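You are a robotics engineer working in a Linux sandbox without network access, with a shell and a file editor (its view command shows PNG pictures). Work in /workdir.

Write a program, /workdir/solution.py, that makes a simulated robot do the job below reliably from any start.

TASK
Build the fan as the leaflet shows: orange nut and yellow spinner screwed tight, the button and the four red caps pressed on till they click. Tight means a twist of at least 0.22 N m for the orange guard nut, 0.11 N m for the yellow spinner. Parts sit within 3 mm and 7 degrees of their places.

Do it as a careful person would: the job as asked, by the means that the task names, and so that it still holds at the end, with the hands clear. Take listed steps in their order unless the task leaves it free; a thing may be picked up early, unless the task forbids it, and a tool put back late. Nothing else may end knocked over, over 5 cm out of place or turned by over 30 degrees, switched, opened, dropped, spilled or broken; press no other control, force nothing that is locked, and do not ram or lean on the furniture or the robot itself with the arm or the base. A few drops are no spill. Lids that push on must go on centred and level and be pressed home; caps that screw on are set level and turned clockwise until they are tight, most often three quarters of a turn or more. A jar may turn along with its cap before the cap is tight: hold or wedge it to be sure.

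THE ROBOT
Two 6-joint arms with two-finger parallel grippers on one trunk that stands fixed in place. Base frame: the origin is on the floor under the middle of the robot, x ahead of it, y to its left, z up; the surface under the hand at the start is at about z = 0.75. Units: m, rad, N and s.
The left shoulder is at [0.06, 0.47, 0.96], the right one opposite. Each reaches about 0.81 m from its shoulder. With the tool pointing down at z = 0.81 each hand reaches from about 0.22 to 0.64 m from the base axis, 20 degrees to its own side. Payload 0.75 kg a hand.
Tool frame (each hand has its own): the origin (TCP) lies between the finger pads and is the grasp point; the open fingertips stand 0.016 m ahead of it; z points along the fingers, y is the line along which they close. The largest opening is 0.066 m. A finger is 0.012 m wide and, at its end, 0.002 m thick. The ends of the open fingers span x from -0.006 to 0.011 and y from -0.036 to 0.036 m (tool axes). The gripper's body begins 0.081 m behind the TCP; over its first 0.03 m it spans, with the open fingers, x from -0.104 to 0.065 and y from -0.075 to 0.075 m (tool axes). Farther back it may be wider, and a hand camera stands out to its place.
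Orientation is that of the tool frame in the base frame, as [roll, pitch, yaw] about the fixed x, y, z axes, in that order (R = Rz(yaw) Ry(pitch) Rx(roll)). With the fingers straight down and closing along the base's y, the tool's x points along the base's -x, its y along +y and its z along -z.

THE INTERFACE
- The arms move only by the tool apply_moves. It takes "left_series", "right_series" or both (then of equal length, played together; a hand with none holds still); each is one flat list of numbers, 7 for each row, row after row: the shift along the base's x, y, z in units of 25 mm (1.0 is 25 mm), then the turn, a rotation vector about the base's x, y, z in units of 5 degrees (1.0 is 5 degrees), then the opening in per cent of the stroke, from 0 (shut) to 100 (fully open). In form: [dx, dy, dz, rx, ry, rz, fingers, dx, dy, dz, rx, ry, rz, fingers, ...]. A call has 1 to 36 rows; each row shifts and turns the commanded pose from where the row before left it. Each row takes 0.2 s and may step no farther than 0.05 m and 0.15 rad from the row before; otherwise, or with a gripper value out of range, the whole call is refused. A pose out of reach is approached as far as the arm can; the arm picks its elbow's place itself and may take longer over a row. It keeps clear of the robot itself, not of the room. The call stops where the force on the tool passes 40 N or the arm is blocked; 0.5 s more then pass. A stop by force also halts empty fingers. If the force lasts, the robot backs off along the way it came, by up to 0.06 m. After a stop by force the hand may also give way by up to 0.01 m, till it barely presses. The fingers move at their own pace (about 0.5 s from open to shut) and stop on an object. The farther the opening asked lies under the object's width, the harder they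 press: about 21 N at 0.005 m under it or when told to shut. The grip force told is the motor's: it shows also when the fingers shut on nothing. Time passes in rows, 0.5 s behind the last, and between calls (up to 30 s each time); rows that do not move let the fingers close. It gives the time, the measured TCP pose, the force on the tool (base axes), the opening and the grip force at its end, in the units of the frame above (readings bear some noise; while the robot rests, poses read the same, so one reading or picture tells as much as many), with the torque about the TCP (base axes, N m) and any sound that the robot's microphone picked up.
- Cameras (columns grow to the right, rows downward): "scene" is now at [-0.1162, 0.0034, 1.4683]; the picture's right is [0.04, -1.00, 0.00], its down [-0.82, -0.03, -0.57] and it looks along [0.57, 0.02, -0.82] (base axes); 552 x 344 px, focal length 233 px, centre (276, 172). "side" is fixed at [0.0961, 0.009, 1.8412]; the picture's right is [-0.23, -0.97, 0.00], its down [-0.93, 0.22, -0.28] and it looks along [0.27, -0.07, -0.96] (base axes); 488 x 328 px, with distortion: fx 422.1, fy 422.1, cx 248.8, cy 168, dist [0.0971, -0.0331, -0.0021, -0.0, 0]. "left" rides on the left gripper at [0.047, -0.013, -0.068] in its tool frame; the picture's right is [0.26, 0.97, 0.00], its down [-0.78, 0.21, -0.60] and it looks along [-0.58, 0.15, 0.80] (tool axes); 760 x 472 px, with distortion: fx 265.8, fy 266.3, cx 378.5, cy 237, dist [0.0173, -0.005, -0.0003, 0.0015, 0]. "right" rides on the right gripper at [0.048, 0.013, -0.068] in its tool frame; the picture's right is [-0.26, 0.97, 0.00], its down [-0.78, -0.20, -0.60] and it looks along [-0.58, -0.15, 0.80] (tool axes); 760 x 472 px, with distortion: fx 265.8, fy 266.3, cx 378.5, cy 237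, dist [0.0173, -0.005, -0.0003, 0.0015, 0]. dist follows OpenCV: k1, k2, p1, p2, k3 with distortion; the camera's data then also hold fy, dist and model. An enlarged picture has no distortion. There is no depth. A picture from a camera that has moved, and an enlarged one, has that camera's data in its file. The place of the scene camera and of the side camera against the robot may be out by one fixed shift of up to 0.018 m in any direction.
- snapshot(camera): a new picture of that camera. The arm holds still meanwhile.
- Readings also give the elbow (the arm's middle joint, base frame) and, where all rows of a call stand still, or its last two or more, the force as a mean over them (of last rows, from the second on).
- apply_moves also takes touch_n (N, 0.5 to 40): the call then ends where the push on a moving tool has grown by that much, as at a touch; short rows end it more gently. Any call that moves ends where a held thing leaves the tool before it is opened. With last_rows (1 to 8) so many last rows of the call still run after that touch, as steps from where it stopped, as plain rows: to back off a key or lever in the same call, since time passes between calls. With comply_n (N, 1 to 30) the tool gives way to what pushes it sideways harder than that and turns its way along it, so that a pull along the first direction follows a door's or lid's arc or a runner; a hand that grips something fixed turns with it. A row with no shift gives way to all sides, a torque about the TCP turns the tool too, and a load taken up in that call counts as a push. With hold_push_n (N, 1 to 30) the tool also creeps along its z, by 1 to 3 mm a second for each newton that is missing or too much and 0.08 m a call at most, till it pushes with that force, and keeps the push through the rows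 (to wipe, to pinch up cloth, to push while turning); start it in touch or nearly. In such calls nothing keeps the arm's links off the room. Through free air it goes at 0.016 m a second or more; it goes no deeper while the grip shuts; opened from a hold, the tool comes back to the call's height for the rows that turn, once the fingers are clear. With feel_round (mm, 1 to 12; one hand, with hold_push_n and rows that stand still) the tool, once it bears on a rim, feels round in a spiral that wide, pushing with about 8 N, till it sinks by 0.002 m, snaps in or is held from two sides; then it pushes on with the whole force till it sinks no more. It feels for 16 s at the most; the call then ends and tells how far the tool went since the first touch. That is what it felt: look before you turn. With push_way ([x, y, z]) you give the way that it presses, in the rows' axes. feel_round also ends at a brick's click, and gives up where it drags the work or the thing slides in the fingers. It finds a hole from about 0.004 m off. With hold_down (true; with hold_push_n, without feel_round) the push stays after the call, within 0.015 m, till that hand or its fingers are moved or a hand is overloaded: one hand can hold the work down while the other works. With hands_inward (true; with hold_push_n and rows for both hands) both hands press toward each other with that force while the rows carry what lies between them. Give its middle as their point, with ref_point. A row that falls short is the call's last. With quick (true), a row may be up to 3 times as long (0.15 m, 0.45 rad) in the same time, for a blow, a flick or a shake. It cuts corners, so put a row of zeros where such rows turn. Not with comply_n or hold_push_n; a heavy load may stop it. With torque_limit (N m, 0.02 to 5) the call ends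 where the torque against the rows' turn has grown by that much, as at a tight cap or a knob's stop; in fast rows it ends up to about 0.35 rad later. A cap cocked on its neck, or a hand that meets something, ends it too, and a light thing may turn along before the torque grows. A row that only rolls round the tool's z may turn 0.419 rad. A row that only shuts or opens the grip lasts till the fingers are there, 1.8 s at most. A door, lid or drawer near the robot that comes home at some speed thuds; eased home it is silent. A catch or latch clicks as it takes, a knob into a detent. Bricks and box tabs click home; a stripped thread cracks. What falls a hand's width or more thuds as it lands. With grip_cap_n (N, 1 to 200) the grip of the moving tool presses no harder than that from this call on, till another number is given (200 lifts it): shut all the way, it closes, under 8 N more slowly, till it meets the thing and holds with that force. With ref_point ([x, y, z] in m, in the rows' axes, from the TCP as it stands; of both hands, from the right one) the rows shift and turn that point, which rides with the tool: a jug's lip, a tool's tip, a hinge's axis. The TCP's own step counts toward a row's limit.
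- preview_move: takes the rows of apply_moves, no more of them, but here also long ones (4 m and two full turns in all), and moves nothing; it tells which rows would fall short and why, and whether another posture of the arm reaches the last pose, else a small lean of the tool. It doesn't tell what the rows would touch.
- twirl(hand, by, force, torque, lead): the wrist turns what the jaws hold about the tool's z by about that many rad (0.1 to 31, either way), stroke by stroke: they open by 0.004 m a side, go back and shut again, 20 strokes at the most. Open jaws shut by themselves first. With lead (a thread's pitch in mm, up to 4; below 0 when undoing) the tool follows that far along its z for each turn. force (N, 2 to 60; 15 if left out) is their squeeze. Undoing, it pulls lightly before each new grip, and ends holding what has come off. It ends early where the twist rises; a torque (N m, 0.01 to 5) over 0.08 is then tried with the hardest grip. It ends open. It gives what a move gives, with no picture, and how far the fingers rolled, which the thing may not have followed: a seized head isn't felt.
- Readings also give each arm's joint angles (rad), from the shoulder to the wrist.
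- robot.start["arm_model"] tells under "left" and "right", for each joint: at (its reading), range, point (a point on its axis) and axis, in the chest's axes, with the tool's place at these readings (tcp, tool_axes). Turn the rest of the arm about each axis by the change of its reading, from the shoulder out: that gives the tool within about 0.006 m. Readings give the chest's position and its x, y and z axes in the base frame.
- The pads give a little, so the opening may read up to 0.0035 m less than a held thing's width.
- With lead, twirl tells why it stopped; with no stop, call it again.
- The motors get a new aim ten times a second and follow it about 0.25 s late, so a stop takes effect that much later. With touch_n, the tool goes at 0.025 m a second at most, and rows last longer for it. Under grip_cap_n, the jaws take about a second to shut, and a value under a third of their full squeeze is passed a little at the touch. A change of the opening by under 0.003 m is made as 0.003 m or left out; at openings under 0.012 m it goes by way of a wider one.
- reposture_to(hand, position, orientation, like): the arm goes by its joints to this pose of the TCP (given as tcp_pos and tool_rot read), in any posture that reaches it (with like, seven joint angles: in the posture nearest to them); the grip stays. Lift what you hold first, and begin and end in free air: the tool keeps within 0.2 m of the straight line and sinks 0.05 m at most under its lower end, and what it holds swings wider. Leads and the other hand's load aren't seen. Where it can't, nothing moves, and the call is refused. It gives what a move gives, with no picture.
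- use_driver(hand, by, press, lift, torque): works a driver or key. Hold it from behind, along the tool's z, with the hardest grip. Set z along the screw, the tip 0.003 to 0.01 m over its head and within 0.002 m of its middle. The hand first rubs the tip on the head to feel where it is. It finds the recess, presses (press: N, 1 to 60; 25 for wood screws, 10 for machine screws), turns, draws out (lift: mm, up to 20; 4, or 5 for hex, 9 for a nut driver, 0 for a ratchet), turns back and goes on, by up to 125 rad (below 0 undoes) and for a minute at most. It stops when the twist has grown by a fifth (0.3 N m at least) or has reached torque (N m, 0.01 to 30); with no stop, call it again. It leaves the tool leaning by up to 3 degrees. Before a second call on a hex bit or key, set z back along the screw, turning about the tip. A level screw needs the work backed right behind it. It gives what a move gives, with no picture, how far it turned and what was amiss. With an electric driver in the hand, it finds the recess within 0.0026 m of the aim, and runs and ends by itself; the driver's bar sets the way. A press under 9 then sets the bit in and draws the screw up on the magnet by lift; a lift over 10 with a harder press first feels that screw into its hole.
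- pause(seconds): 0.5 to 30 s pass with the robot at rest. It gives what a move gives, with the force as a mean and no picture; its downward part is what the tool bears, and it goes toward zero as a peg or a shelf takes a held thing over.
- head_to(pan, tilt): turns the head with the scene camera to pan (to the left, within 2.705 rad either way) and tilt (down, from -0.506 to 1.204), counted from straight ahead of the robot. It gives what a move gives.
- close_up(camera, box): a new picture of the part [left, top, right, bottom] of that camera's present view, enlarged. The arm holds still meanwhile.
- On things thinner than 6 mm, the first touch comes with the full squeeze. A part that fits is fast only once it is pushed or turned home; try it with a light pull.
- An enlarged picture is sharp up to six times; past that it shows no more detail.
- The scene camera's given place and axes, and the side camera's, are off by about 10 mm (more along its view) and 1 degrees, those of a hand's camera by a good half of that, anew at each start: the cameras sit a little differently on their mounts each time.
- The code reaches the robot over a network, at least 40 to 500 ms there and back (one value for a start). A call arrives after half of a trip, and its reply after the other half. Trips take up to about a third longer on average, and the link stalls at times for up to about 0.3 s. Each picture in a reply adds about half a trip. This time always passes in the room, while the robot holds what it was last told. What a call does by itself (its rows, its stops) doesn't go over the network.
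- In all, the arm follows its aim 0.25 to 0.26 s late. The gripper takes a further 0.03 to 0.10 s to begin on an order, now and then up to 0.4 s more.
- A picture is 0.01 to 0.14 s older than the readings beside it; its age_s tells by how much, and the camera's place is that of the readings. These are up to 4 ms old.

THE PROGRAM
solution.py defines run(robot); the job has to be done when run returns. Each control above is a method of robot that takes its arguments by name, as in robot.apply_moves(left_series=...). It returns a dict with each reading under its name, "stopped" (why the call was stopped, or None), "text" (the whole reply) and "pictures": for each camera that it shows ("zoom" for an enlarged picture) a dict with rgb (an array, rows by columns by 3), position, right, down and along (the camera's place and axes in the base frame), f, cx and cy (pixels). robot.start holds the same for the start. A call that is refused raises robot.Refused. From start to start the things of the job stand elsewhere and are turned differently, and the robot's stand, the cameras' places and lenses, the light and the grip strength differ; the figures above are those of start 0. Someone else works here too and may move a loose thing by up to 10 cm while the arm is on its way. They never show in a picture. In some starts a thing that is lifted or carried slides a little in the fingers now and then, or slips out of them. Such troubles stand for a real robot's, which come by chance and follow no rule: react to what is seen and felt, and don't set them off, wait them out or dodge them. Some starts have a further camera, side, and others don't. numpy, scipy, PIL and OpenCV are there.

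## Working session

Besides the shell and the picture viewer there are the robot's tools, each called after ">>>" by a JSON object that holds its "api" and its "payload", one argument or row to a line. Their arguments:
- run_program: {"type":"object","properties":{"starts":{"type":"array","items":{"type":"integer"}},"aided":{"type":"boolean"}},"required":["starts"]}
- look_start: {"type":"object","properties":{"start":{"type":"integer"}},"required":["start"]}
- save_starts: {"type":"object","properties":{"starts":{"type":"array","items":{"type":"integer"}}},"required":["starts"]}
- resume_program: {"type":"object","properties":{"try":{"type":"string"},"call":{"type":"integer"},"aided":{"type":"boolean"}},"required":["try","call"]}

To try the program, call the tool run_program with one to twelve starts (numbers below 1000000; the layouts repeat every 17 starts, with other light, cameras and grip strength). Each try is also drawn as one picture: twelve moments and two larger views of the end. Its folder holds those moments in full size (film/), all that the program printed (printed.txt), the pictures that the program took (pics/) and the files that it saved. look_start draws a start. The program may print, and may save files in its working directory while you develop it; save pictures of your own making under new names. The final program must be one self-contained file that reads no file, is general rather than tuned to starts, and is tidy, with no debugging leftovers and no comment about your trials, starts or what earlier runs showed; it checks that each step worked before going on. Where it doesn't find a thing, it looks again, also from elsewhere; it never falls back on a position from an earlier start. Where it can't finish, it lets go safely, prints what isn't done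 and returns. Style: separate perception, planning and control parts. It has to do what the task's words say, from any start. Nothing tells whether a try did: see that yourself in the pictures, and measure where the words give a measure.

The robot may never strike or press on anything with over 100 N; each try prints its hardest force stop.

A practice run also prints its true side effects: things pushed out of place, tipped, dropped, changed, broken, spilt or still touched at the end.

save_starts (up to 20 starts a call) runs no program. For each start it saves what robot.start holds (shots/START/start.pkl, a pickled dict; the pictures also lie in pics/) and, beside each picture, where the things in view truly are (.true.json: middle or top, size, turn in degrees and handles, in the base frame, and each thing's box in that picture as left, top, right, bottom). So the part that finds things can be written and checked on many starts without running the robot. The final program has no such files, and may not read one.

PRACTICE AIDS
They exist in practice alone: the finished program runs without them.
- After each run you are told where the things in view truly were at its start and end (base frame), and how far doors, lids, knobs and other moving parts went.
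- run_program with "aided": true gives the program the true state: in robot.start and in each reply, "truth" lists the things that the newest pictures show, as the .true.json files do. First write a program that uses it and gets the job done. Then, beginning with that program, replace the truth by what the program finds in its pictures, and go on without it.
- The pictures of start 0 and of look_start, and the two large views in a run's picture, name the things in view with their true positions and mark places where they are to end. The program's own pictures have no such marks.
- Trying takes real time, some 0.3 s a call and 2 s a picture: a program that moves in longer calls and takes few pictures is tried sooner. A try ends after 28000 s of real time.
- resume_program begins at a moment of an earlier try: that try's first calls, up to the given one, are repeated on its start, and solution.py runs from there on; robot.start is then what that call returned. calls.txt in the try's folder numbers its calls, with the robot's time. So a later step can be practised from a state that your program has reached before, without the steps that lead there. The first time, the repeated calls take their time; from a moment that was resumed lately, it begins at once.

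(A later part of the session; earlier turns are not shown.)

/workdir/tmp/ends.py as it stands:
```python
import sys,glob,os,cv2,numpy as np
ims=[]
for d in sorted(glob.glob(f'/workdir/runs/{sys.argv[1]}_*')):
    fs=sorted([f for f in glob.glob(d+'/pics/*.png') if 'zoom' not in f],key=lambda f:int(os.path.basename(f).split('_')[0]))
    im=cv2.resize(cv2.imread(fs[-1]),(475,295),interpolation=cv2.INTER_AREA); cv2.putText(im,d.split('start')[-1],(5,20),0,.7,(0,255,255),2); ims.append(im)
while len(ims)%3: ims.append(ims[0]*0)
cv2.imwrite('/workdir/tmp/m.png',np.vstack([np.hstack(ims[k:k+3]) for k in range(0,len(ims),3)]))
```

View /workdir/tmp/m.png

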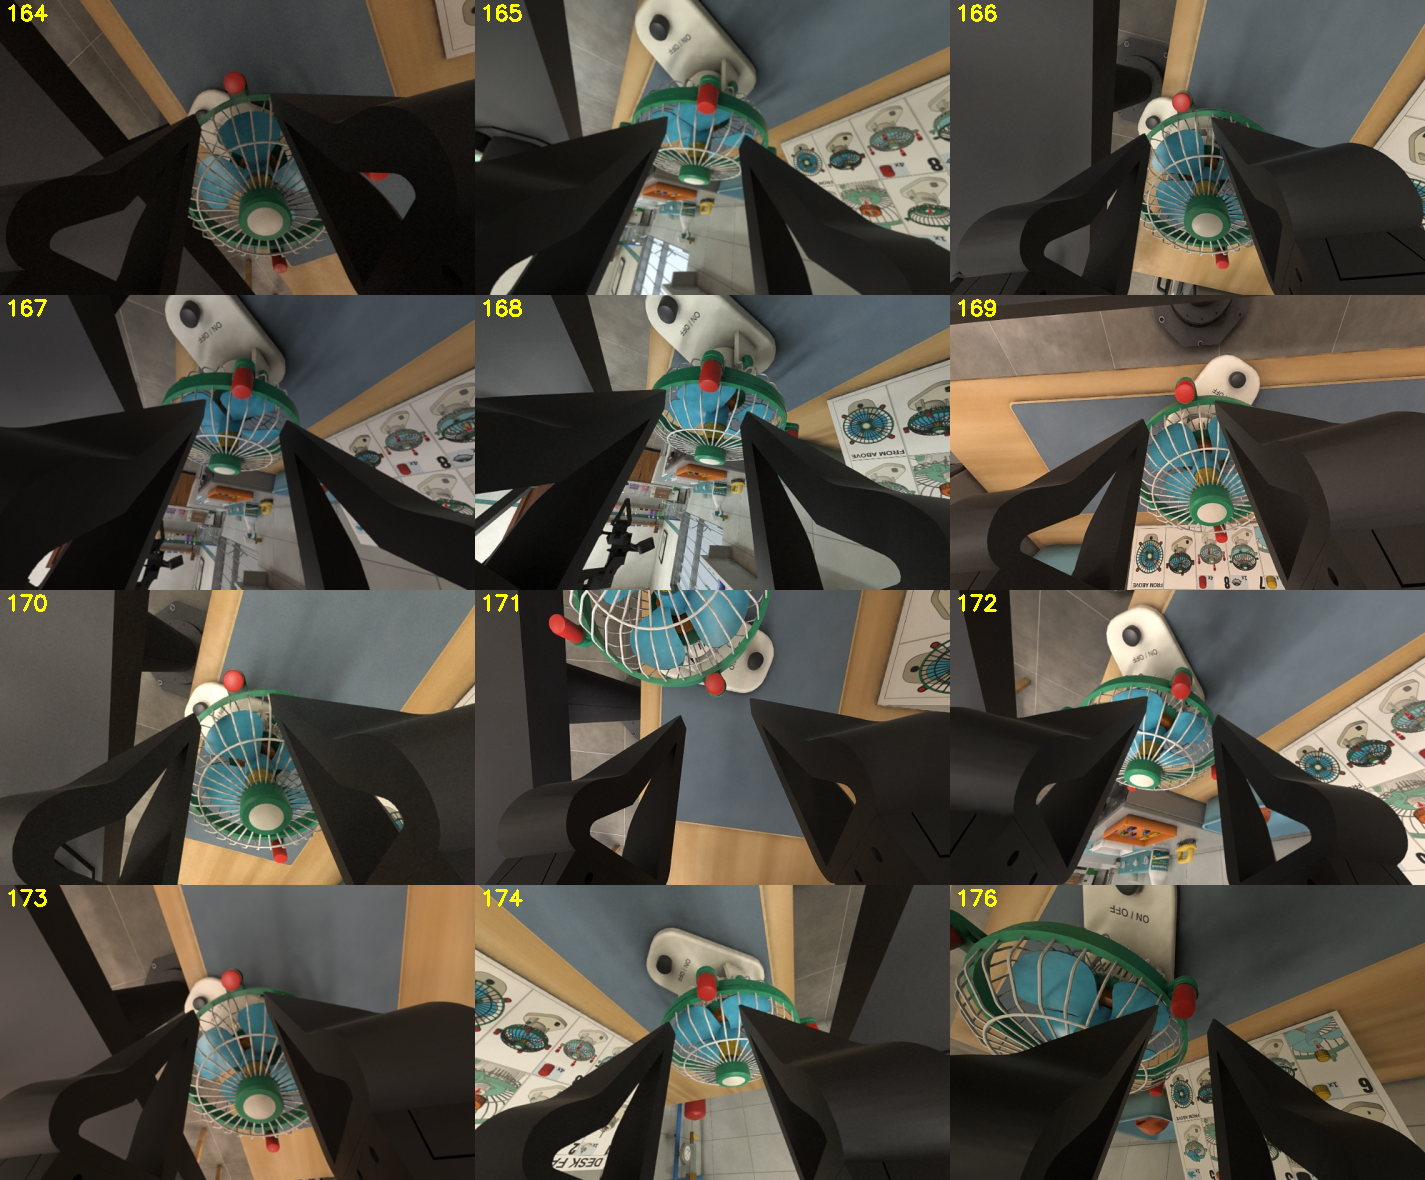

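View /workdir/runs/088_start168/film.png

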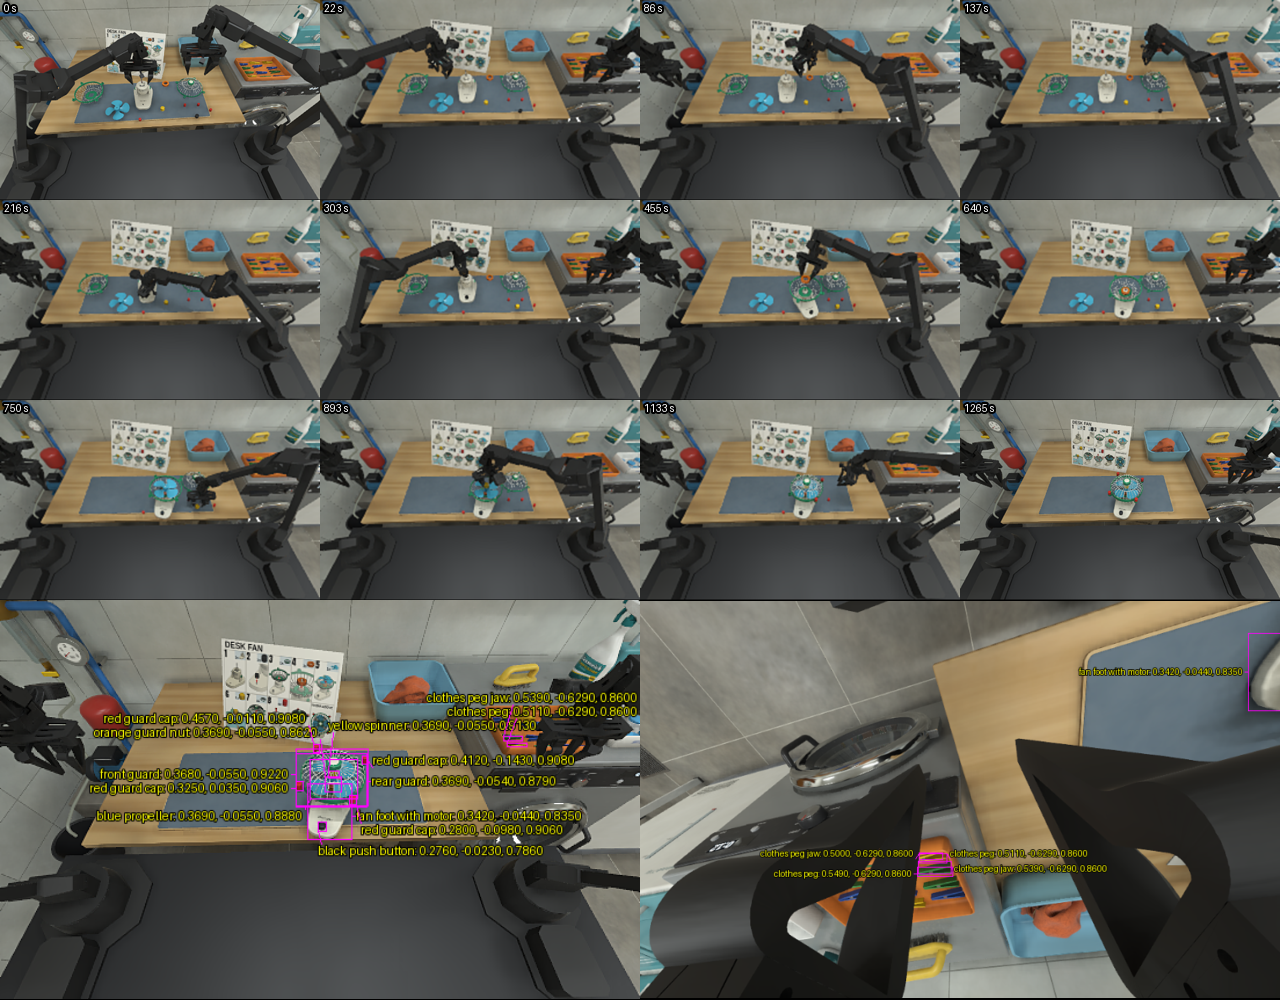

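```bash
cd /workdir && cmp solution.py tmp/solution_087.py && awk '$2>625 && $2<760' runs/088_start168/calls.txt | awk '{printf "%s:%s:%s ",$1,$2,substr($4,1,5)}'; echo; ls runs/088_start168/pics | grep png | tr '\n' ' ' | cut -c1-3500
```

```text
345:625.4:close 346:639.7:apply 347:645.3:apply 348:645.7:snaps 349:651.6:apply 350:651.9:snaps 351:652.4:close 352:652.9:close 353:653.4:close 354:659.2:apply 355:659.5:snaps 356:661.1:apply 357:662.3:apply 358:663.4:apply 359:664.4:apply 360:665.4:apply 361:666.5:apply 362:667.9:apply 363:669.9:apply 364:674.5:apply 365:675.6:repos 366:675.9:snaps 367:676.4:close 368:676.9:close 369:677.4:close 370:683.2:apply 371:683.5:snaps 372:685.0:apply 373:686.2:apply 374:687.3:apply 375:688.3:apply 376:689.4:apply 377:690.4:apply 378:691.4:apply 379:692.5:apply 380:693.5:apply 381:694.9:apply 382:696.2:apply 383:697.6:apply 384:697.9:snaps 385:705.5:apply 386:705.8:snaps 387:707.4:apply 388:708.6:apply 389:709.7:apply 390:710.7:apply 391:711.8:apply 392:712.9:apply 393:713.9:apply 394:714.9:apply 395:716.0:apply 396:717.0:apply 397:718.0:apply 398:719.0:apply 399:719.4:snaps 400:720.8:apply 401:721.9:apply 402:725.7:apply 403:726.7:repos 404:727.8:apply 405:729.2:apply 406:730.6:apply 407:732.2:apply 408:732.5:snaps 409:738.4:apply 410:742.4:apply 411:742.8:snaps 412:743.3:close 413:745.9:apply 414:747.1:apply 415:748.1:apply 416:749.2:apply 417:750.2:apply 418:751.6:apply 419:753.1:apply 420:754.5:apply 421:754.8:snaps 422:755.4:close 
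000_left.png 000_right.png 000_scene.png 000_side.png 008_scene.png 009_scene.png 010_scene.png 011_zoom.png 012_zoom.png 013_zoom.png 016_left.png 017_left.png 020_left.png 023_left.png 026_left.png 028_left.png 031_left.png 033_left.png 037_left.png 040_left.png 042_left.png 043_zoom.png 048_right.png 049_right.png 052_right.png 055_right.png 057_right.png 060_right.png 063_right.png 065_right.png 069_right.png 071_right.png 074_right.png 075_zoom.png 078_scene.png 079_zoom.png 080_zoom.png 081_zoom.png 084_right.png 085_zoom.png 096_right.png 097_zoom.png 100_right.png 101_zoom.png 110_right.png 111_zoom.png 122_right.png 123_zoom.png 126_right.png 127_zoom.png 141_right.png 142_zoom.png 145_right.png 146_zoom.png 161_right.png 162_zoom.png 166_left.png 183_scene.png 184_zoom.png 185_zoom.png 186_zoom.png 188_left.png 220_left.png 223_left.png 233_left.png 236_left.png 243_left.png 265_left.png 269_right.png 270_zoom.png 279_right.png 280_zoom.png 282_right.png 283_zoom.png 290_right.png 291_zoom.png 299_right.png 300_zoom.png 305_right.png 306_zoom.png 309_right.png 310_zoom.png 384_right.png 385_zoom.png 389_left.png 391_scene.png 392_zoom.png 393_zoom.png 394_zoom.png 396_left.png 407_scene.png 408_zoom.png 409_zoom.png 410_zoom.png 412_left.png 425_left.png 427_left.png 441_left.png 450_left.png 453_right.png 454_zoom.png 464_right.png 465_zoom.png 467_right.png 468_zoom.png 480_right.png 481_zoom.png 491_right.png 492_zoom.png 497_right.png 498_zoom.png 500_right.png 501_zoom.png 567_right.png 568_zoom.png 571_right.png 582_right.png 584_right.png 593_right.png 603_right.png 605_right.png 606_zoom.png 616_right.png 617_zoom.png 619_right.png 620_zoom.png 628_right.png 629_zoom.png 639_right.png 640_zoom.png 642_right.png 643_zoom.png 653_right.png 654_zoom.png 656_right.png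 657_zoom.png 667_right.png 668_zoom.png 682_right.png 683_zoom.png 687_right.png 688_zoom.png 698_right.png 699_zoom.png 703_right.png 704_zoom.png 716_right.png 717_zoom.png 731_right.png 732_zoom.png 735_left.png 736_zoom.png 746_left.png 747_zoom.png 749_left.png 750_zoom.png 757_left.png 758_zoom.png 769_left.png 770_zoom.png 
```

>>> {"api": "run_program", "payload": {
  "starts": [177,178,179,180,192,194,195,196,197,209],
  "aided": false
}}

```text
start 177: the program ran to its end; ended at 1404 s after 855 calls; force stops 0; side effects: none; picture: runs/089_start177/film.png
truly, at the start (base frame, m): fan foot with motor middle [0.486, 0.095, 0.835], turned 82.0 degrees; rear guard middle [0.55, 0.41, 0.785], turned -90.0 degrees; blue propeller middle [0.42, 0.265, 0.771], turned -90.0 degrees; front guard middle [0.621, -0.241, 0.784], turned -127.0 degrees; black push button middle [0.466, -0.029, 0.766], turned -123.0 degrees; orange guard nut middle [0.586, -0.041, 0.764], turned -114.0 degrees; yellow spinner middle [0.378, -0.093, 0.768], turned 105.0 degrees; red guard cap middle [0.346, -0.211, 0.766], turned -108.0 degrees; red guard cap middle [0.376, -0.31, 0.758], turned -5.0 degrees; red guard cap middle [0.47, -0.122, 0.766], turned -161.0 degrees; red guard cap middle [0.437, -0.265, 0.766], turned 79.0 degrees; fan parts board middle [0.495, 0.11, 0.754], turned -90.0 degrees
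truly, at the end (base frame, m): fan foot with motor middle [0.423, -0.09, 0.835], turned 43.0 degrees; rear guard middle [0.404, -0.067, 0.88], turned 133.0 degrees; blue propeller middle [0.404, -0.067, 0.888], turned 125.0 degrees; front guard middle [0.405, -0.067, 0.922], turned -137.0 degrees; black push button middle [0.473, -0.14, 0.788], turned -129.0 degrees; orange guard nut middle [0.404, -0.067, 0.862], turned -68.0 degrees; yellow spinner middle [0.404, -0.067, 0.913], turned 84.0 degrees; red guard cap middle [0.401, -0.166, 0.908], turned -117.0 degrees; red guard cap middle [0.305, -0.064, 0.908], turned 91.0 degrees; red guard cap middle [0.407, 0.032, 0.908], turned 138.0 degrees; red guard cap middle [0.503, -0.07, 0.908], turned -115.0 degrees; clothes peg jaw middle [0.55, -0.579, 0.86], turned to -0.0 degrees (shut 0.0, open 18.0); clothes peg middle [0.561, -0.579, 0.86], turned -89.0 degrees; clothes peg middle [0.549, -0.668, 0.86], turned -85.0 degrees; clothes peg jaw middle [0.588, -0.579, 0.86], turned to -0.0 degrees (shut 0.0, open 18.0); clothes peg middle [0.599, -0.579, 0.86], turned -92.0 degrees
truly, parts that move: clothes peg jaw turns from 0 (shut) to 18 (open) degrees: -0 at the start, -0 to -0 on the way, -0 at the end; clothes peg jaw turns from 0 (shut) to 18 (open) degrees: -0 at the start, -0 to -0 on the way, -0 at the end; clothes peg jaw turns from 0 (shut) to 18 (open) degrees: -0 at the start, -0 to -0 on the way, -0 at the end; clothes peg jaw turns from 0 (shut) to 18 (open) degrees: -0 at the start, -0 to -0 on the way, -0 at the end; clothes peg jaw turns from 0 (shut) to 18 (open) degrees: -0 at the start, -0 to -0 on the way, -0 at the end; clothes peg jaw turns from 0 (shut) to 18 (open) degrees: -0 at the start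, -0 to -0 on the way, -0 at the end; clothes peg jaw turns from 0 (shut) to 18 (open) degrees: -0 at the start, -0 to -0 on the way, -0 at the end; tumble dryer water tank slides from 0 (shut) to 200 (open) mm: 0 at the start, 0 to 0 on the way, 0 at the end
The fan is built.

start 178: the program ran to its end; ended at 1434 s after 810 calls; force stops 0; side effects: none; picture: runs/089_start178/film.png
truly, at the start (base frame, m): fan foot with motor middle [0.556, 0.011, 0.835], turned -90.0 degrees; rear guard middle [0.599, 0.362, 0.785], turned 86.0 degrees; blue propeller middle [0.47, 0.165, 0.771], turned -90.0 degrees; front guard middle [0.636, -0.346, 0.785], turned 18.0 degrees; black push button middle [0.497, -0.133, 0.766], turned 62.0 degrees; orange guard nut middle [0.615, -0.135, 0.764], turned -90.0 degrees; yellow spinner middle [0.431, -0.159, 0.768], turned 33.0 degrees; red guard cap middle [0.563, -0.173, 0.766], turned 160.0 degrees; red guard cap middle [0.409, -0.264, 0.766], turned -123.0 degrees; red guard cap middle [0.401, -0.23, 0.766], turned -170.0 degrees; red guard cap middle [0.464, -0.384, 0.766], turned 78.0 degrees; fan parts board middle [0.545, 0.01, 0.754], turned -90.0 degrees
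truly, at the end (base frame, m): fan foot with motor middle [0.433, -0.092, 0.835], turned -133.0 degrees; rear guard middle [0.454, -0.114, 0.88], turned 47.0 degrees; blue propeller middle [0.453, -0.114, 0.888], turned -21.0 degrees; front guard middle [0.453, -0.115, 0.922], turned 47.0 degrees; black push button middle [0.381, -0.045, 0.788], turned -12.0 degrees; orange guard nut middle [0.453, -0.114, 0.862], turned -179.0 degrees; yellow spinner middle [0.453, -0.114, 0.913], turned 108.0 degrees; red guard cap middle [0.553, -0.111, 0.908], turned 40.0 degrees; red guard cap middle [0.451, -0.015, 0.908], turned -91.0 degrees; red guard cap middle [0.456, -0.213, 0.908], turned 57.0 degrees; red guard cap middle [0.355, -0.117, 0.908], turned 69.0 degrees; clothes peg jaw middle [0.6, -0.679, 0.86], turned to -0.0 degrees (shut 0.0, open 18.0); clothes peg middle [0.611, -0.679, 0.86], turned -89.0 degrees; clothes peg jaw middle [0.638, -0.679, 0.86], turned to -0.0 degrees (shut 0.0, open 18.0)
truly, parts that move: clothes peg jaw turns from 0 (shut) to 18 (open) degrees: -0 at the start, -0 to -0 on the way, -0 at the end; clothes peg jaw turns from 0 (shut) to 18 (open) degrees: -0 at the start, -0 to -0 on the way, -0 at the end; clothes peg jaw turns from 0 (shut) to 18 (open) degrees: -0 at the start, -0 to -0 on the way, -0 at the end; clothes peg jaw turns from 0 (shut) to 18 (open) degrees: -0 at the start, -0 to -0 on the way, -0 at the end; tumble dryer water tank slides from 0 (shut) to 200 (open) mm: 0 at the start, 0 to 0 on the way, 0 at the end
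Setback: the rear guard is not where it was.
The fan is built.

start 179: the program ran to its end; ended at 1075 s after 744 calls; force stops 0; side effects: none; picture: runs/089_start179/film.png
truly, at the start (base frame, m): fan foot with motor middle [0.456, -0.039, 0.835], turned -90.0 degrees; rear guard middle [0.5, 0.26, 0.785], turned -90.0 degrees; blue propeller middle [0.37, 0.115, 0.771], turned -90.0 degrees; front guard middle [0.564, -0.386, 0.785], turned 29.0 degrees; black push button middle [0.292, -0.006, 0.766], turned -169.0 degrees; orange guard nut middle [0.586, -0.182, 0.764], turned 124.0 degrees; yellow spinner middle [0.294, -0.114, 0.768], turned -51.0 degrees; red guard cap middle [0.295, -0.411, 0.766], turned 100.0 degrees; red guard cap middle [0.38, -0.399, 0.766], turned 116.0 degrees; red guard cap middle [0.395, -0.482, 0.759], turned -45.0 degrees; red guard cap middle [0.339, -0.426, 0.766], turned -139.0 degrees; fan parts board middle [0.445, -0.04, 0.754], turned -90.0 degrees; clothes peg jaw middle [0.5, -0.729, 0.86], turned to -0.0 degrees (shut 0.0, open 18.0); clothes peg middle [0.511, -0.729, 0.86], turned -89.0 degrees; clothes peg jaw middle [0.538, -0.729, 0.86], turned to -0.0 degrees (shut 0.0, open 18.0); clothes peg middle [0.549, -0.729, 0.86], turned -92.0 degrees
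truly, at the end (base frame, m): fan foot with motor middle [0.357, -0.085, 0.835], turned -100.0 degrees; rear guard middle [0.385, -0.091, 0.88], turned 170.0 degrees; blue propeller middle [0.386, -0.091, 0.888], turned 27.0 degrees; front guard middle [0.386, -0.091, 0.922], turned -10.0 degrees; black push button middle [0.287, -0.073, 0.788], turned -140.0 degrees; orange guard nut middle [0.386, -0.091, 0.862], turned -170.0 degrees; yellow spinner middle [0.386, -0.091, 0.913], turned -50.0 degrees; red guard cap middle [0.329, -0.01, 0.908], turned -152.0 degrees; red guard cap middle [0.442, -0.172, 0.908], turned -139.0 degrees; red guard cap middle [0.304, -0.147, 0.908], turned -6.0 degrees; red guard cap middle [0.467, -0.035, 0.908], turned 53.0 degrees; clothes peg jaw middle [0.5, -0.729, 0.86], turned to -0.0 degrees (shut 0.0, open 18.0); clothes peg middle [0.511, -0.729, 0.86], turned -89.0 degrees; clothes peg jaw middle [0.538, -0.729, 0.86], turned to -0.0 degrees (shut 0.0, open 18.0); clothes peg middle [0.549, -0.729, 0.86], turned -92.0 degrees; clothes peg jaw middle [0.583, -0.73, 0.86], turned to -0.0 degrees (shut 0.0, open 18.0)
truly, parts that move: clothes peg jaw turns from 0 (shut) to 18 (open) degrees: -0 at the start, -0 to -0 on the way, -0 at the end; clothes peg jaw turns from 0 (shut) to 18 (open) degrees: -0 at the start, -0 to -0 on the way, -0 at the end; clothes peg jaw turns from 0 (shut) to 18 (open) degrees: -0 at the start, -0 to -0 on the way, -0 at the end; clothes peg jaw turns from 0 (shut) to 18 (open) degrees: -0 at the start, -0 to -0 on the way, -0 at the end; clothes peg jaw turns from 0 (shut) to 18 (open) degrees: -0 at the start, -0 to -0 on the way, -0 at the end; tumble dryer water tank slides from 0 (shut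) to 200 (open) mm: 0 at the start, 0 to 0 on the way, 0 at the end
Setback: the front guard does not show in the hand.
Setback: the front guard has slipped out of the fingers.
The fan is built.

start 180: the program ran to its end; ended at 1380 s after 907 calls; force stops 0; side effects: none; picture: runs/089_start180/film.png
truly, at the start (base frame, m): fan foot with motor middle [0.506, 0.111, 0.835], turned -90.0 degrees; rear guard middle [0.55, 0.41, 0.785], turned -90.0 degrees; blue propeller middle [0.373, 0.34, 0.771], turned 178.0 degrees; front guard middle [0.609, -0.223, 0.785], turned -73.0 degrees; black push button middle [0.343, 0.067, 0.766], turned -127.0 degrees; orange guard nut middle [0.595, -0.046, 0.764], turned -45.0 degrees; yellow spinner middle [0.342, -0.088, 0.768], turned -134.0 degrees; red guard cap middle [0.443, -0.089, 0.766], turned -66.0 degrees; red guard cap middle [0.366, -0.184, 0.766], turned 38.0 degrees; red guard cap middle [0.418, -0.182, 0.766], turned -7.0 degrees; red guard cap middle [0.41, -0.282, 0.766], turned 75.0 degrees; fan parts board middle [0.495, 0.11, 0.754], turned -90.0 degrees
truly, at the end (base frame, m): fan foot with motor middle [0.39, -0.066, 0.835], turned -106.0 degrees; rear guard middle [0.417, -0.075, 0.879], turned -106.0 degrees; blue propeller middle [0.417, -0.075, 0.888], turned -129.0 degrees; front guard middle [0.416, -0.075, 0.922], turned -16.0 degrees; black push button middle [0.322, -0.049, 0.786], turned 156.0 degrees; orange guard nut middle [0.417, -0.076, 0.862], turned 17.0 degrees; yellow spinner middle [0.417, -0.075, 0.913], turned -173.0 degrees; red guard cap middle [0.465, -0.161, 0.908], turned -29.0 degrees; red guard cap middle [0.503, -0.026, 0.908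], turned -86.0 degrees; red guard cap middle [0.368, 0.012, 0.906], turned 22.0 degrees; red guard cap middle [0.33, -0.123, 0.906], turned -97.0 degrees; clothes peg jaw middle [0.55, -0.579, 0.86], turned to -0.0 degrees (shut 0.0, open 18.0); clothes peg middle [0.561, -0.579, 0.86], turned -89.0 degrees; clothes peg middle [0.549, -0.668, 0.86], turned -85.0 degrees; clothes peg jaw middle [0.588, -0.579, 0.86], turned to -0.0 degrees (shut 0.0, open 18.0); clothes peg middle [0.599, -0.579, 0.86], turned -92.0 degrees
truly, parts that move: clothes peg jaw turns from 0 (shut) to 18 (open) degrees: -0 at the start, -0 to -0 on the way, -0 at the end; clothes peg jaw turns from 0 (shut) to 18 (open) degrees: -0 at the start, -0 to -0 on the way, -0 at the end; clothes peg jaw turns from 0 (shut) to 18 (open) degrees: -0 at the start, -0 to -0 on the way, -0 at the end; clothes peg jaw turns from 0 (shut) to 18 (open) degrees: -0 at the start, -0 to -0 on the way, -0 at the end; clothes peg jaw turns from 0 (shut) to 18 (open) degrees: -0 at the start, -0 to -0 on the way, -0 at the end; clothes peg jaw turns from 0 (shut) to 18 (open) degrees: -0 at the start, -0 to -0 on the way, -0 at the end; tumble dryer water tank slides from 0 (shut) to 200 (open) mm: 0 at the start, 0 to 0 on the way, 0 at the end
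The fan is built.

start 192: the program ran to its end; ended at 1201 s after 822 calls; force stops 0; side effects: none; picture: runs/089_start192/film.png
truly, at the start (base frame, m): fan foot with motor middle [0.53, 0.045, 0.835], turned -88.0 degrees; rear guard middle [0.6, 0.36, 0.785], turned -90.0 degrees; blue propeller middle [0.47, 0.215, 0.771], turned -90.0 degrees; front guard middle [0.6, -0.24, 0.785], turned -90.0 degrees; black push button middle [0.412, -0.086, 0.766], turned 163.0 degrees; orange guard nut middle [0.67, -0.108, 0.764], turned 105.0 degrees; yellow spinner middle [0.572, -0.115, 0.768], turned -73.0 degrees; red guard cap middle [0.396, -0.299, 0.766], turned 127.0 degrees; red guard cap middle [0.439, -0.306, 0.766], turned 59.0 degrees; red guard cap middle [0.486, -0.261, 0.766], turned -147.0 degrees; red guard cap middle [0.474, -0.204, 0.766], turned 80.0 degrees; fan parts board middle [0.545, 0.06, 0.754], turned -90.0 degrees
truly, at the end (base frame, m): fan foot with motor middle [0.442, -0.078, 0.835], turned -138.0 degrees; rear guard middle [0.461, -0.1, 0.88], turned -138.0 degrees; blue propeller middle [0.46, -0.1, 0.888], turned 138.0 degrees; front guard middle [0.461, -0.101, 0.922], turned -49.0 degrees; black push button middle [0.393, -0.027, 0.788], turned 166.0 degrees; orange guard nut middle [0.461, -0.101, 0.862], turned -16.0 degrees; yellow spinner middle [0.461, -0.101, 0.913], turned -31.0 degrees; red guard cap middle [0.559, -0.106, 0.908], turned -39.0 degrees; red guard cap middle [0.455, -0.199, 0.908], turned 144.0 degrees; red guard cap middle [0.467, -0.001, 0.909], turned 170.0 degrees; red guard cap middle [0.362, -0.094, 0.908], turned -18.0 degrees; clothes peg middle [0.611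, -0.629, 0.86], turned -89.0 degrees; clothes peg jaw middle [0.638, -0.629, 0.86], turned to -0.0 degrees (shut 0.0, open 18.0); clothes peg middle [0.649, -0.629, 0.86], turned -92.0 degrees; clothes peg jaw middle [0.632, -0.715, 0.86], turned to -0.0 degrees (shut 0.0, open 18.0)
truly, parts that move: clothes peg jaw turns from 0 (shut) to 18 (open) degrees: -0 at the start, -0 to -0 on the way, -0 at the end; clothes peg jaw turns from 0 (shut) to 18 (open) degrees: -0 at the start, -0 to -0 on the way, -0 at the end; clothes peg jaw turns from 0 (shut) to 18 (open) degrees: -0 at the start, -0 to -0 on the way, -0 at the end; clothes peg jaw turns from 0 (shut) to 18 (open) degrees: -0 at the start, -0 to -0 on the way, -0 at the end; tumble dryer water tank slides from 0 (shut) to 200 (open) mm: 0 at the start, 0 to 0 on the way, 0 at the end; clothes peg jaw turns from 0 (shut) to 18 (open) degrees: -0 at the start, -0 to -0 on the way, -0 at the end
The fan is built.

start 194: the program ran to its end; ended at 1215 s after 897 calls; force stops 0; side effects: none; picture: runs/089_start194/film.png
truly, at the start (base frame, m): fan foot with motor middle [0.486, 0.095, 0.835], turned 82.0 degrees; rear guard middle [0.55, 0.41, 0.785], turned -90.0 degrees; blue propeller middle [0.42, 0.265, 0.771], turned -90.0 degrees; front guard middle [0.621, -0.241, 0.784], turned -127.0 degrees; black push button middle [0.466, -0.029, 0.766], turned -123.0 degrees; orange guard nut middle [0.586, -0.041, 0.764], turned -114.0 degrees; yellow spinner middle [0.378, -0.093, 0.768], turned 105.0 degrees; red guard cap middle [0.346, -0.211, 0.766], turned -108.0 degrees; red guard cap middle [0.376, -0.31, 0.758], turned -5.0 degrees; red guard cap middle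 [0.47, -0.122, 0.766], turned -161.0 degrees; red guard cap middle [0.437, -0.265, 0.766], turned 79.0 degrees; fan parts board middle [0.495, 0.11, 0.754], turned -90.0 degrees; desk fan leaflet middle [0.799, 0.222, 0.883], turned -85.0 degrees
truly, at the end (base frame, m): fan foot with motor middle [0.416, -0.096, 0.835], turned 47.0 degrees; rear guard middle [0.396, -0.074, 0.88], turned 137.0 degrees; blue propeller middle [0.395, -0.075, 0.888], turned 108.0 degrees; front guard middle [0.396, -0.074, 0.922], turned -133.0 degrees; black push button middle [0.469, -0.143, 0.788], turned -116.0 degrees; orange guard nut middle [0.396, -0.075, 0.862], turned 65.0 degrees; yellow spinner middle [0.396, -0.075, 0.913], turned 118.0 degrees; red guard cap middle [0.399, -0.173, 0.908], turned -109.0 degrees; red guard cap middle [0.297, -0.078, 0.908], turned 130.0 degrees; red guard cap middle [0.392, 0.025, 0.908], turned 139.0 degrees; red guard cap middle [0.495, -0.071, 0.908], turned -81.0 degrees; clothes peg jaw middle [0.55, -0.579, 0.86], turned to -0.0 degrees (shut 0.0, open 18.0); clothes peg middle [0.561, -0.579, 0.86], turned -89.0 degrees; clothes peg middle [0.549, -0.668, 0.86], turned -85.0 degrees; clothes peg jaw middle [0.588, -0.579, 0.86], turned to -0.0 degrees (shut 0.0, open 18.0); clothes peg middle [0.599, -0.579, 0.86], turned -92.0 degrees
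truly, parts that move: clothes peg jaw turns from 0 (shut) to 18 (open) degrees: -0 at the start, -0 to -0 on the way, -0 at the end; clothes peg jaw turns from 0 (shut) to 18 (open) degrees: -0 at the start, -0 to -0 on the way, -0 at the end; clothes peg jaw turns from 0 (shut) to 18 (open) degrees: -0 at the start, -0 to -0 on the way, -0 at the end; clothes peg jaw turns from 0 (shut) to 18 (open) degrees: -0 at the start, -0 to -0 on the way, -0 at the end; tumble dryer water tank slides from 0 (shut) to 200 (open) mm: 0 at the start, 0 to 0 on the way, 0 at the end; clothes peg jaw turns from 0 (shut) to 18 (open) degrees: -0 at the start, -0 to -0 on the way, -0 at the end; clothes peg jaw turns from 0 (shut) to 18 (open) degrees: -0 at the start, -0 to -0 on the way, -0 at the end
The fan is built.

start 195: the program ran to its end; ended at 2087 s after 1124 calls; force stops 0; side effects: none; picture: runs/089_start195/film.png
truly, at the start (base frame, m): fan foot with motor middle [0.556, 0.011, 0.835], turned -90.0 degrees; rear guard middle [0.599, 0.362, 0.785], turned 86.0 degrees; blue propeller middle [0.47, 0.165, 0.771], turned -90.0 degrees; front guard middle [0.636, -0.346, 0.785], turned 18.0 degrees; black push button middle [0.497, -0.133, 0.766], turned 62.0 degrees; orange guard nut middle [0.615, -0.135, 0.764], turned -90.0 degrees; yellow spinner middle [0.431, -0.159, 0.768], turned 33.0 degrees; red guard cap middle [0.563, -0.173, 0.766], turned 160.0 degrees; red guard cap middle [0.409, -0.264, 0.766], turned -123.0 degrees; red guard cap middle [0.401, -0.23, 0.766], turned -170.0 degrees; red guard cap middle [0.464, -0.384, 0.766], turned 78.0 degrees; fan parts board middle [0.545, 0.01, 0.754], turned -90.0 degrees
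truly, at the end (base frame, m): fan foot with motor middle [0.426, -0.132, 0.834], turned -112.0 degrees; rear guard middle [0.452, -0.144, 0.879], turned 68.0 degrees; blue propeller middle [0.453, -0.144, 0.888], turned -131.0 degrees; front guard middle [0.451, -0.143, 0.922], turned 68.0 degrees; black push button middle [0.361, -0.107, 0.786], turned 8.0 degrees; orange guard nut middle [0.453, -0.145, 0.862], turned -131.0 degrees; yellow spinner middle [0.452, -0.144, 0.913], turned -35.0 degrees; red guard cap middle [0.414, -0.053, 0.906], turned 59.0 degrees; red guard cap middle [0.543, -0.106, 0.908], turned 143.0 degrees; red guard cap middle [0.49, -0.235, 0.908], turned -163.0 degrees; red guard cap middle [0.36, -0.182, 0.906], turned 86.0 degrees; clothes peg middle [0.611, -0.679, 0.86], turned -89.0 degrees; clothes peg jaw middle [0.638, -0.679, 0.86], turned to -0.0 degrees (shut 0.0, open 18.0)
truly, parts that move: clothes peg jaw turns from 0 (shut) to 18 (open) degrees: -0 at the start, -0 to -0 on the way, -0 at the end; clothes peg jaw turns from 0 (shut) to 18 (open) degrees: -0 at the start, -0 to -0 on the way, -0 at the end; clothes peg jaw turns from 0 (shut) to 18 (open) degrees: -0 at the start, -0 to -0 on the way, -0 at the end; tumble dryer water tank slides from 0 (shut) to 200 (open) mm: 0 at the start, 0 to 0 on the way, 0 at the end; clothes peg jaw turns from 0 (shut) to 18 (open) degrees: -0 at the start, -0 to -0 on the way, -0 at the end; clothes peg jaw turns from 0 (shut) to 18 (open) degrees: -0 at the start, -0 to -0 on the way, -0 at the end
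Setback: the rear guard is not on its seat.
Setback: something is in the way under the spinner.
Setback: something is in the way under the spinner.
The fan is built.

start 196: the program ran to its end; ended at 1124 s after 717 calls; force stops 0; side effects: none; picture: runs/089_start196/film.png
truly, at the start (base frame, m): fan foot with motor middle [0.456, -0.039, 0.835], turned -90.0 degrees; rear guard middle [0.5, 0.26, 0.785], turned -90.0 degrees; blue propeller middle [0.37, 0.115, 0.771], turned -90.0 degrees; front guard middle [0.564, -0.386, 0.785], turned 29.0 degrees; black push button middle [0.292, -0.006, 0.766], turned -169.0 degrees; orange guard nut middle [0.586, -0.182, 0.764], turned 124.0 degrees; yellow spinner middle [0.294, -0.114, 0.768], turned -51.0 degrees; red guard cap middle [0.295, -0.411, 0.766], turned 100.0 degrees; red guard cap middle [0.38, -0.399, 0.766], turned 116.0 degrees; red guard cap middle [0.395, -0.482, 0.759], turned -45.0 degrees; red guard cap middle [0.339, -0.426, 0.766], turned -139.0 degrees; fan parts board middle [0.445, -0.04, 0.754], turned -90.0 degrees; desk fan leaflet middle [0.764, 0.003, 0.883], turned -92.0 degrees
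truly, at the end (base frame, m): fan foot with motor middle [0.347, -0.079, 0.835], turned -107.0 degrees; rear guard middle [0.373, -0.089, 0.879], turned -17.0 degrees; blue propeller middle [0.374, -0.089, 0.888], turned 28.0 degrees; front guard middle [0.373, -0.089, 0.922], turned 72.0 degrees; black push button middle [0.279, -0.059, 0.786], turned -146.0 degrees; orange guard nut middle [0.374, -0.089, 0.862], turned 112.0 degrees; yellow spinner middle [0.373, -0.088, 0.913], turned 10.0 degrees; red guard cap middle [0.46, -0.043, 0.908], turned -70.0 degrees; red guard cap middle [0.285, -0.135, 0.906], turned 129.0 degrees; red guard cap middle [0.327, -0.001, 0.906], turned 179.0 degrees; red guard cap middle [0.418, -0.177, 0.908], turned -36.0 degrees; clothes peg jaw middle [0.5, -0.729, 0.86], turned to -0.0 degrees (shut 0.0, open 18.0); clothes peg middle [0.511, -0.729, 0.86], turned -89.0 degrees; clothes peg jaw middle [0.538, -0.729, 0.86], turned to -0.0 degrees (shut 0.0, open 18.0); clothes peg middle [0.549, -0.729, 0.86], turned -92.0 degrees; clothes peg jaw middle [0.583, -0.73, 0.86], turned to -0.0 degrees (shut 0.0, open 18.0)
truly, parts that move: clothes peg jaw turns from 0 (shut) to 18 (open) degrees: -0 at the start, -0 to -0 on the way, -0 at the end; clothes peg jaw turns from 0 (shut) to 18 (open) degrees: -0 at the start, -0 to -0 on the way, -0 at the end; clothes peg jaw turns from 0 (shut) to 18 (open) degrees: -0 at the start, -0 to -0 on the way, -0 at the end; clothes peg jaw turns from 0 (shut) to 18 (open) degrees: -0 at the start, -0 to -0 on the way, -0 at the end; clothes peg jaw turns from 0 (shut) to 18 (open) degrees: -0 at the start, -0 to -0 on the way, -0 at the end; tumble dryer water tank slides from 0 (shut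) to 200 (open) mm: 0 at the start, 0 to 0 on the way, 0 at the end
Setback: the fingers shut to 0 mm on the cap.
The fan is built.

start 197: the program ran to its end; ended at 1458 s after 928 calls; force stops 0; side effects: none; picture: runs/089_start197/film.png
truly, at the start (base frame, m): fan foot with motor middle [0.506, 0.111, 0.835], turned -90.0 degrees; rear guard middle [0.55, 0.41, 0.785], turned -90.0 degrees; blue propeller middle [0.373, 0.34, 0.771], turned 178.0 degrees; front guard middle [0.609, -0.223, 0.785], turned -73.0 degrees; black push button middle [0.343, 0.067, 0.766], turned -127.0 degrees; orange guard nut middle [0.595, -0.046, 0.764], turned -45.0 degrees; yellow spinner middle [0.342, -0.088, 0.768], turned -134.0 degrees; red guard cap middle [0.443, -0.089, 0.766], turned -66.0 degrees; red guard cap middle [0.366, -0.184, 0.766], turned 38.0 degrees; red guard cap middle [0.418, -0.182, 0.766], turned -7.0 degrees; red guard cap middle [0.41, -0.282, 0.766], turned 75.0 degrees; fan parts board middle [0.495, 0.11, 0.754], turned -90.0 degrees
truly, at the end (base frame, m): fan foot with motor middle [0.38, -0.021, 0.835], turned -123.0 degrees; rear guard middle [0.403, -0.038, 0.879], turned -124.0 degrees; blue propeller middle [0.404, -0.038, 0.888], turned -126.0 degrees; front guard middle [0.404, -0.038, 0.922], turned -34.0 degrees; black push button middle [0.321, 0.017, 0.786], turned 129.0 degrees; orange guard nut middle [0.404, -0.038, 0.862], turned -28.0 degrees; yellow spinner middle [0.403, -0.037, 0.913], turned 3.0 degrees; red guard cap middle [0.422, -0.135, 0.908], turned -153.0 degrees; red guard cap middle [0.5, -0.019, 0.908], turned -108.0 degrees; red guard cap middle [0.384, 0.059, 0.906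], turned -25.0 degrees; red guard cap middle [0.306, -0.057, 0.906], turned 56.0 degrees; clothes peg jaw middle [0.55, -0.579, 0.86], turned to -0.0 degrees (shut 0.0, open 18.0); clothes peg middle [0.561, -0.579, 0.86], turned -89.0 degrees; clothes peg jaw middle [0.588, -0.579, 0.86], turned to -0.0 degrees (shut 0.0, open 18.0); clothes peg middle [0.599, -0.579, 0.86], turned -92.0 degrees; clothes peg jaw middle [0.582, -0.665, 0.86], turned to -0.0 degrees (shut 0.0, open 18.0)
truly, parts that move: clothes peg jaw turns from 0 (shut) to 18 (open) degrees: -0 at the start, -0 to -0 on the way, -0 at the end; clothes peg jaw turns from 0 (shut) to 18 (open) degrees: -0 at the start, -0 to -0 on the way, -0 at the end; clothes peg jaw turns from 0 (shut) to 18 (open) degrees: -0 at the start, -0 to -0 on the way, -0 at the end; clothes peg jaw turns from 0 (shut) to 18 (open) degrees: -0 at the start, -0 to -0 on the way, -0 at the end; clothes peg jaw turns from 0 (shut) to 18 (open) degrees: -0 at the start, -0 to -0 on the way, -0 at the end; tumble dryer water tank slides from 0 (shut) to 200 (open) mm: 0 at the start, 0 to 0 on the way, 0 at the end
Setback: the fingers shut to 31 mm on the foot.
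Setback: the cap is not where it was.
The fan is built.

start 209: the program ran to its end; ended at 1295 s after 925 calls; force stops 0; side effects: none; picture: runs/089_start209/film.png
truly, at the start (base frame, m): fan foot with motor middle [0.53, 0.045, 0.835], turned -88.0 degrees; rear guard middle [0.6, 0.36, 0.785], turned -90.0 degrees; blue propeller middle [0.47, 0.215, 0.771], turned -90.0 degrees; front guard middle [0.6, -0.24, 0.785], turned -90.0 degrees; black push button middle [0.412, -0.086, 0.766], turned 163.0 degrees; orange guard nut middle [0.67, -0.108, 0.764], turned 105.0 degrees; yellow spinner middle [0.572, -0.115, 0.768], turned -73.0 degrees; red guard cap middle [0.396, -0.299, 0.766], turned 127.0 degrees; red guard cap middle [0.439, -0.306, 0.766], turned 59.0 degrees; red guard cap middle [0.486, -0.261, 0.766], turned -147.0 degrees; red guard cap middle [0.474, -0.204, 0.766], turned 80.0 degrees; fan parts board middle [0.545, 0.06, 0.754], turned -90.0 degrees
truly, at the end (base frame, m): fan foot with motor middle [0.419, -0.091, 0.834], turned -93.0 degrees; rear guard middle [0.448, -0.094, 0.879], turned -94.0 degrees; blue propeller middle [0.447, -0.094, 0.888], turned -92.0 degrees; front guard middle [0.448, -0.094, 0.922], turned -4.0 degrees; black push button middle [0.35, -0.088, 0.785], turned 98.0 degrees; orange guard nut middle [0.448, -0.093, 0.862], turned -13.0 degrees; yellow spinner middle [0.447, -0.093, 0.913], turned 48.0 degrees; red guard cap middle [0.522, -0.029, 0.91], turned 31.0 degrees; red guard cap middle [0.372, -0.159, 0.906], turned 83.0 degrees; red guard cap middle [0.512, -0.168, 0.909], turned -144.0 degrees; red guard cap middle [0.382, -0.019, 0.906], turned 120.0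 degrees; clothes peg jaw middle [0.6, -0.629, 0.86], turned to -0.0 degrees (shut 0.0, open 18.0); clothes peg middle [0.611, -0.629, 0.86], turned -89.0 degrees; clothes peg jaw middle [0.638, -0.629, 0.86], turned to -0.0 degrees (shut 0.0, open 18.0); clothes peg middle [0.649, -0.629, 0.86], turned -92.0 degrees; clothes peg jaw middle [0.632, -0.715, 0.86], turned to -0.0 degrees (shut 0.0, open 18.0)
truly, parts that move: clothes peg jaw turns from 0 (shut) to 18 (open) degrees: -0 at the start, -0 to -0 on the way, -0 at the end; clothes peg jaw turns from 0 (shut) to 18 (open) degrees: -0 at the start, -0 to -0 on the way, -0 at the end; clothes peg jaw turns from 0 (shut) to 18 (open) degrees: -0 at the start, -0 to -0 on the way, -0 at the end; clothes peg jaw turns from 0 (shut) to 18 (open) degrees: -0 at the start, -0 to -0 on the way, -0 at the end; clothes peg jaw turns from 0 (shut) to 18 (open) degrees: -0 at the start, -0 to -0 on the way, -0 at the end; clothes peg jaw turns from 0 (shut) to 18 (open) degrees: -0 at the start, -0 to -0 on the way, -0 at the end; tumble dryer water tank slides from 0 (shut) to 200 (open) mm: 0 at the start, 0 to 0 on the way, 0 at the end
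Setback: the rear guard has slipped out of the fingers.
Setback: the left arm stopped: stopped in row 1 (left hand): the held thing left the tool; the commanded pose is now the measured one.
The fan is built.
```

```bash
cd /workdir && cmp solution.py tmp/solution_087.py && python tmp/ends.py 089 && python - <<'EOF'
import cv2,numpy as np
fs=['runs/088_start168/pics/396_left.png','runs/088_start168/pics/408_zoom.png','runs/088_start168/pics/410_zoom.png','runs/088_start168/pics/412_left.png']
ims=[cv2.resize(cv2.imread(f),(520,323)) for f in fs]
cv2.imwrite('tmp/m2.png',np.vstack([np.hstack(ims[:2]),np.hstack(ims[2:])]))
EOF
```

```text
(no output)
```

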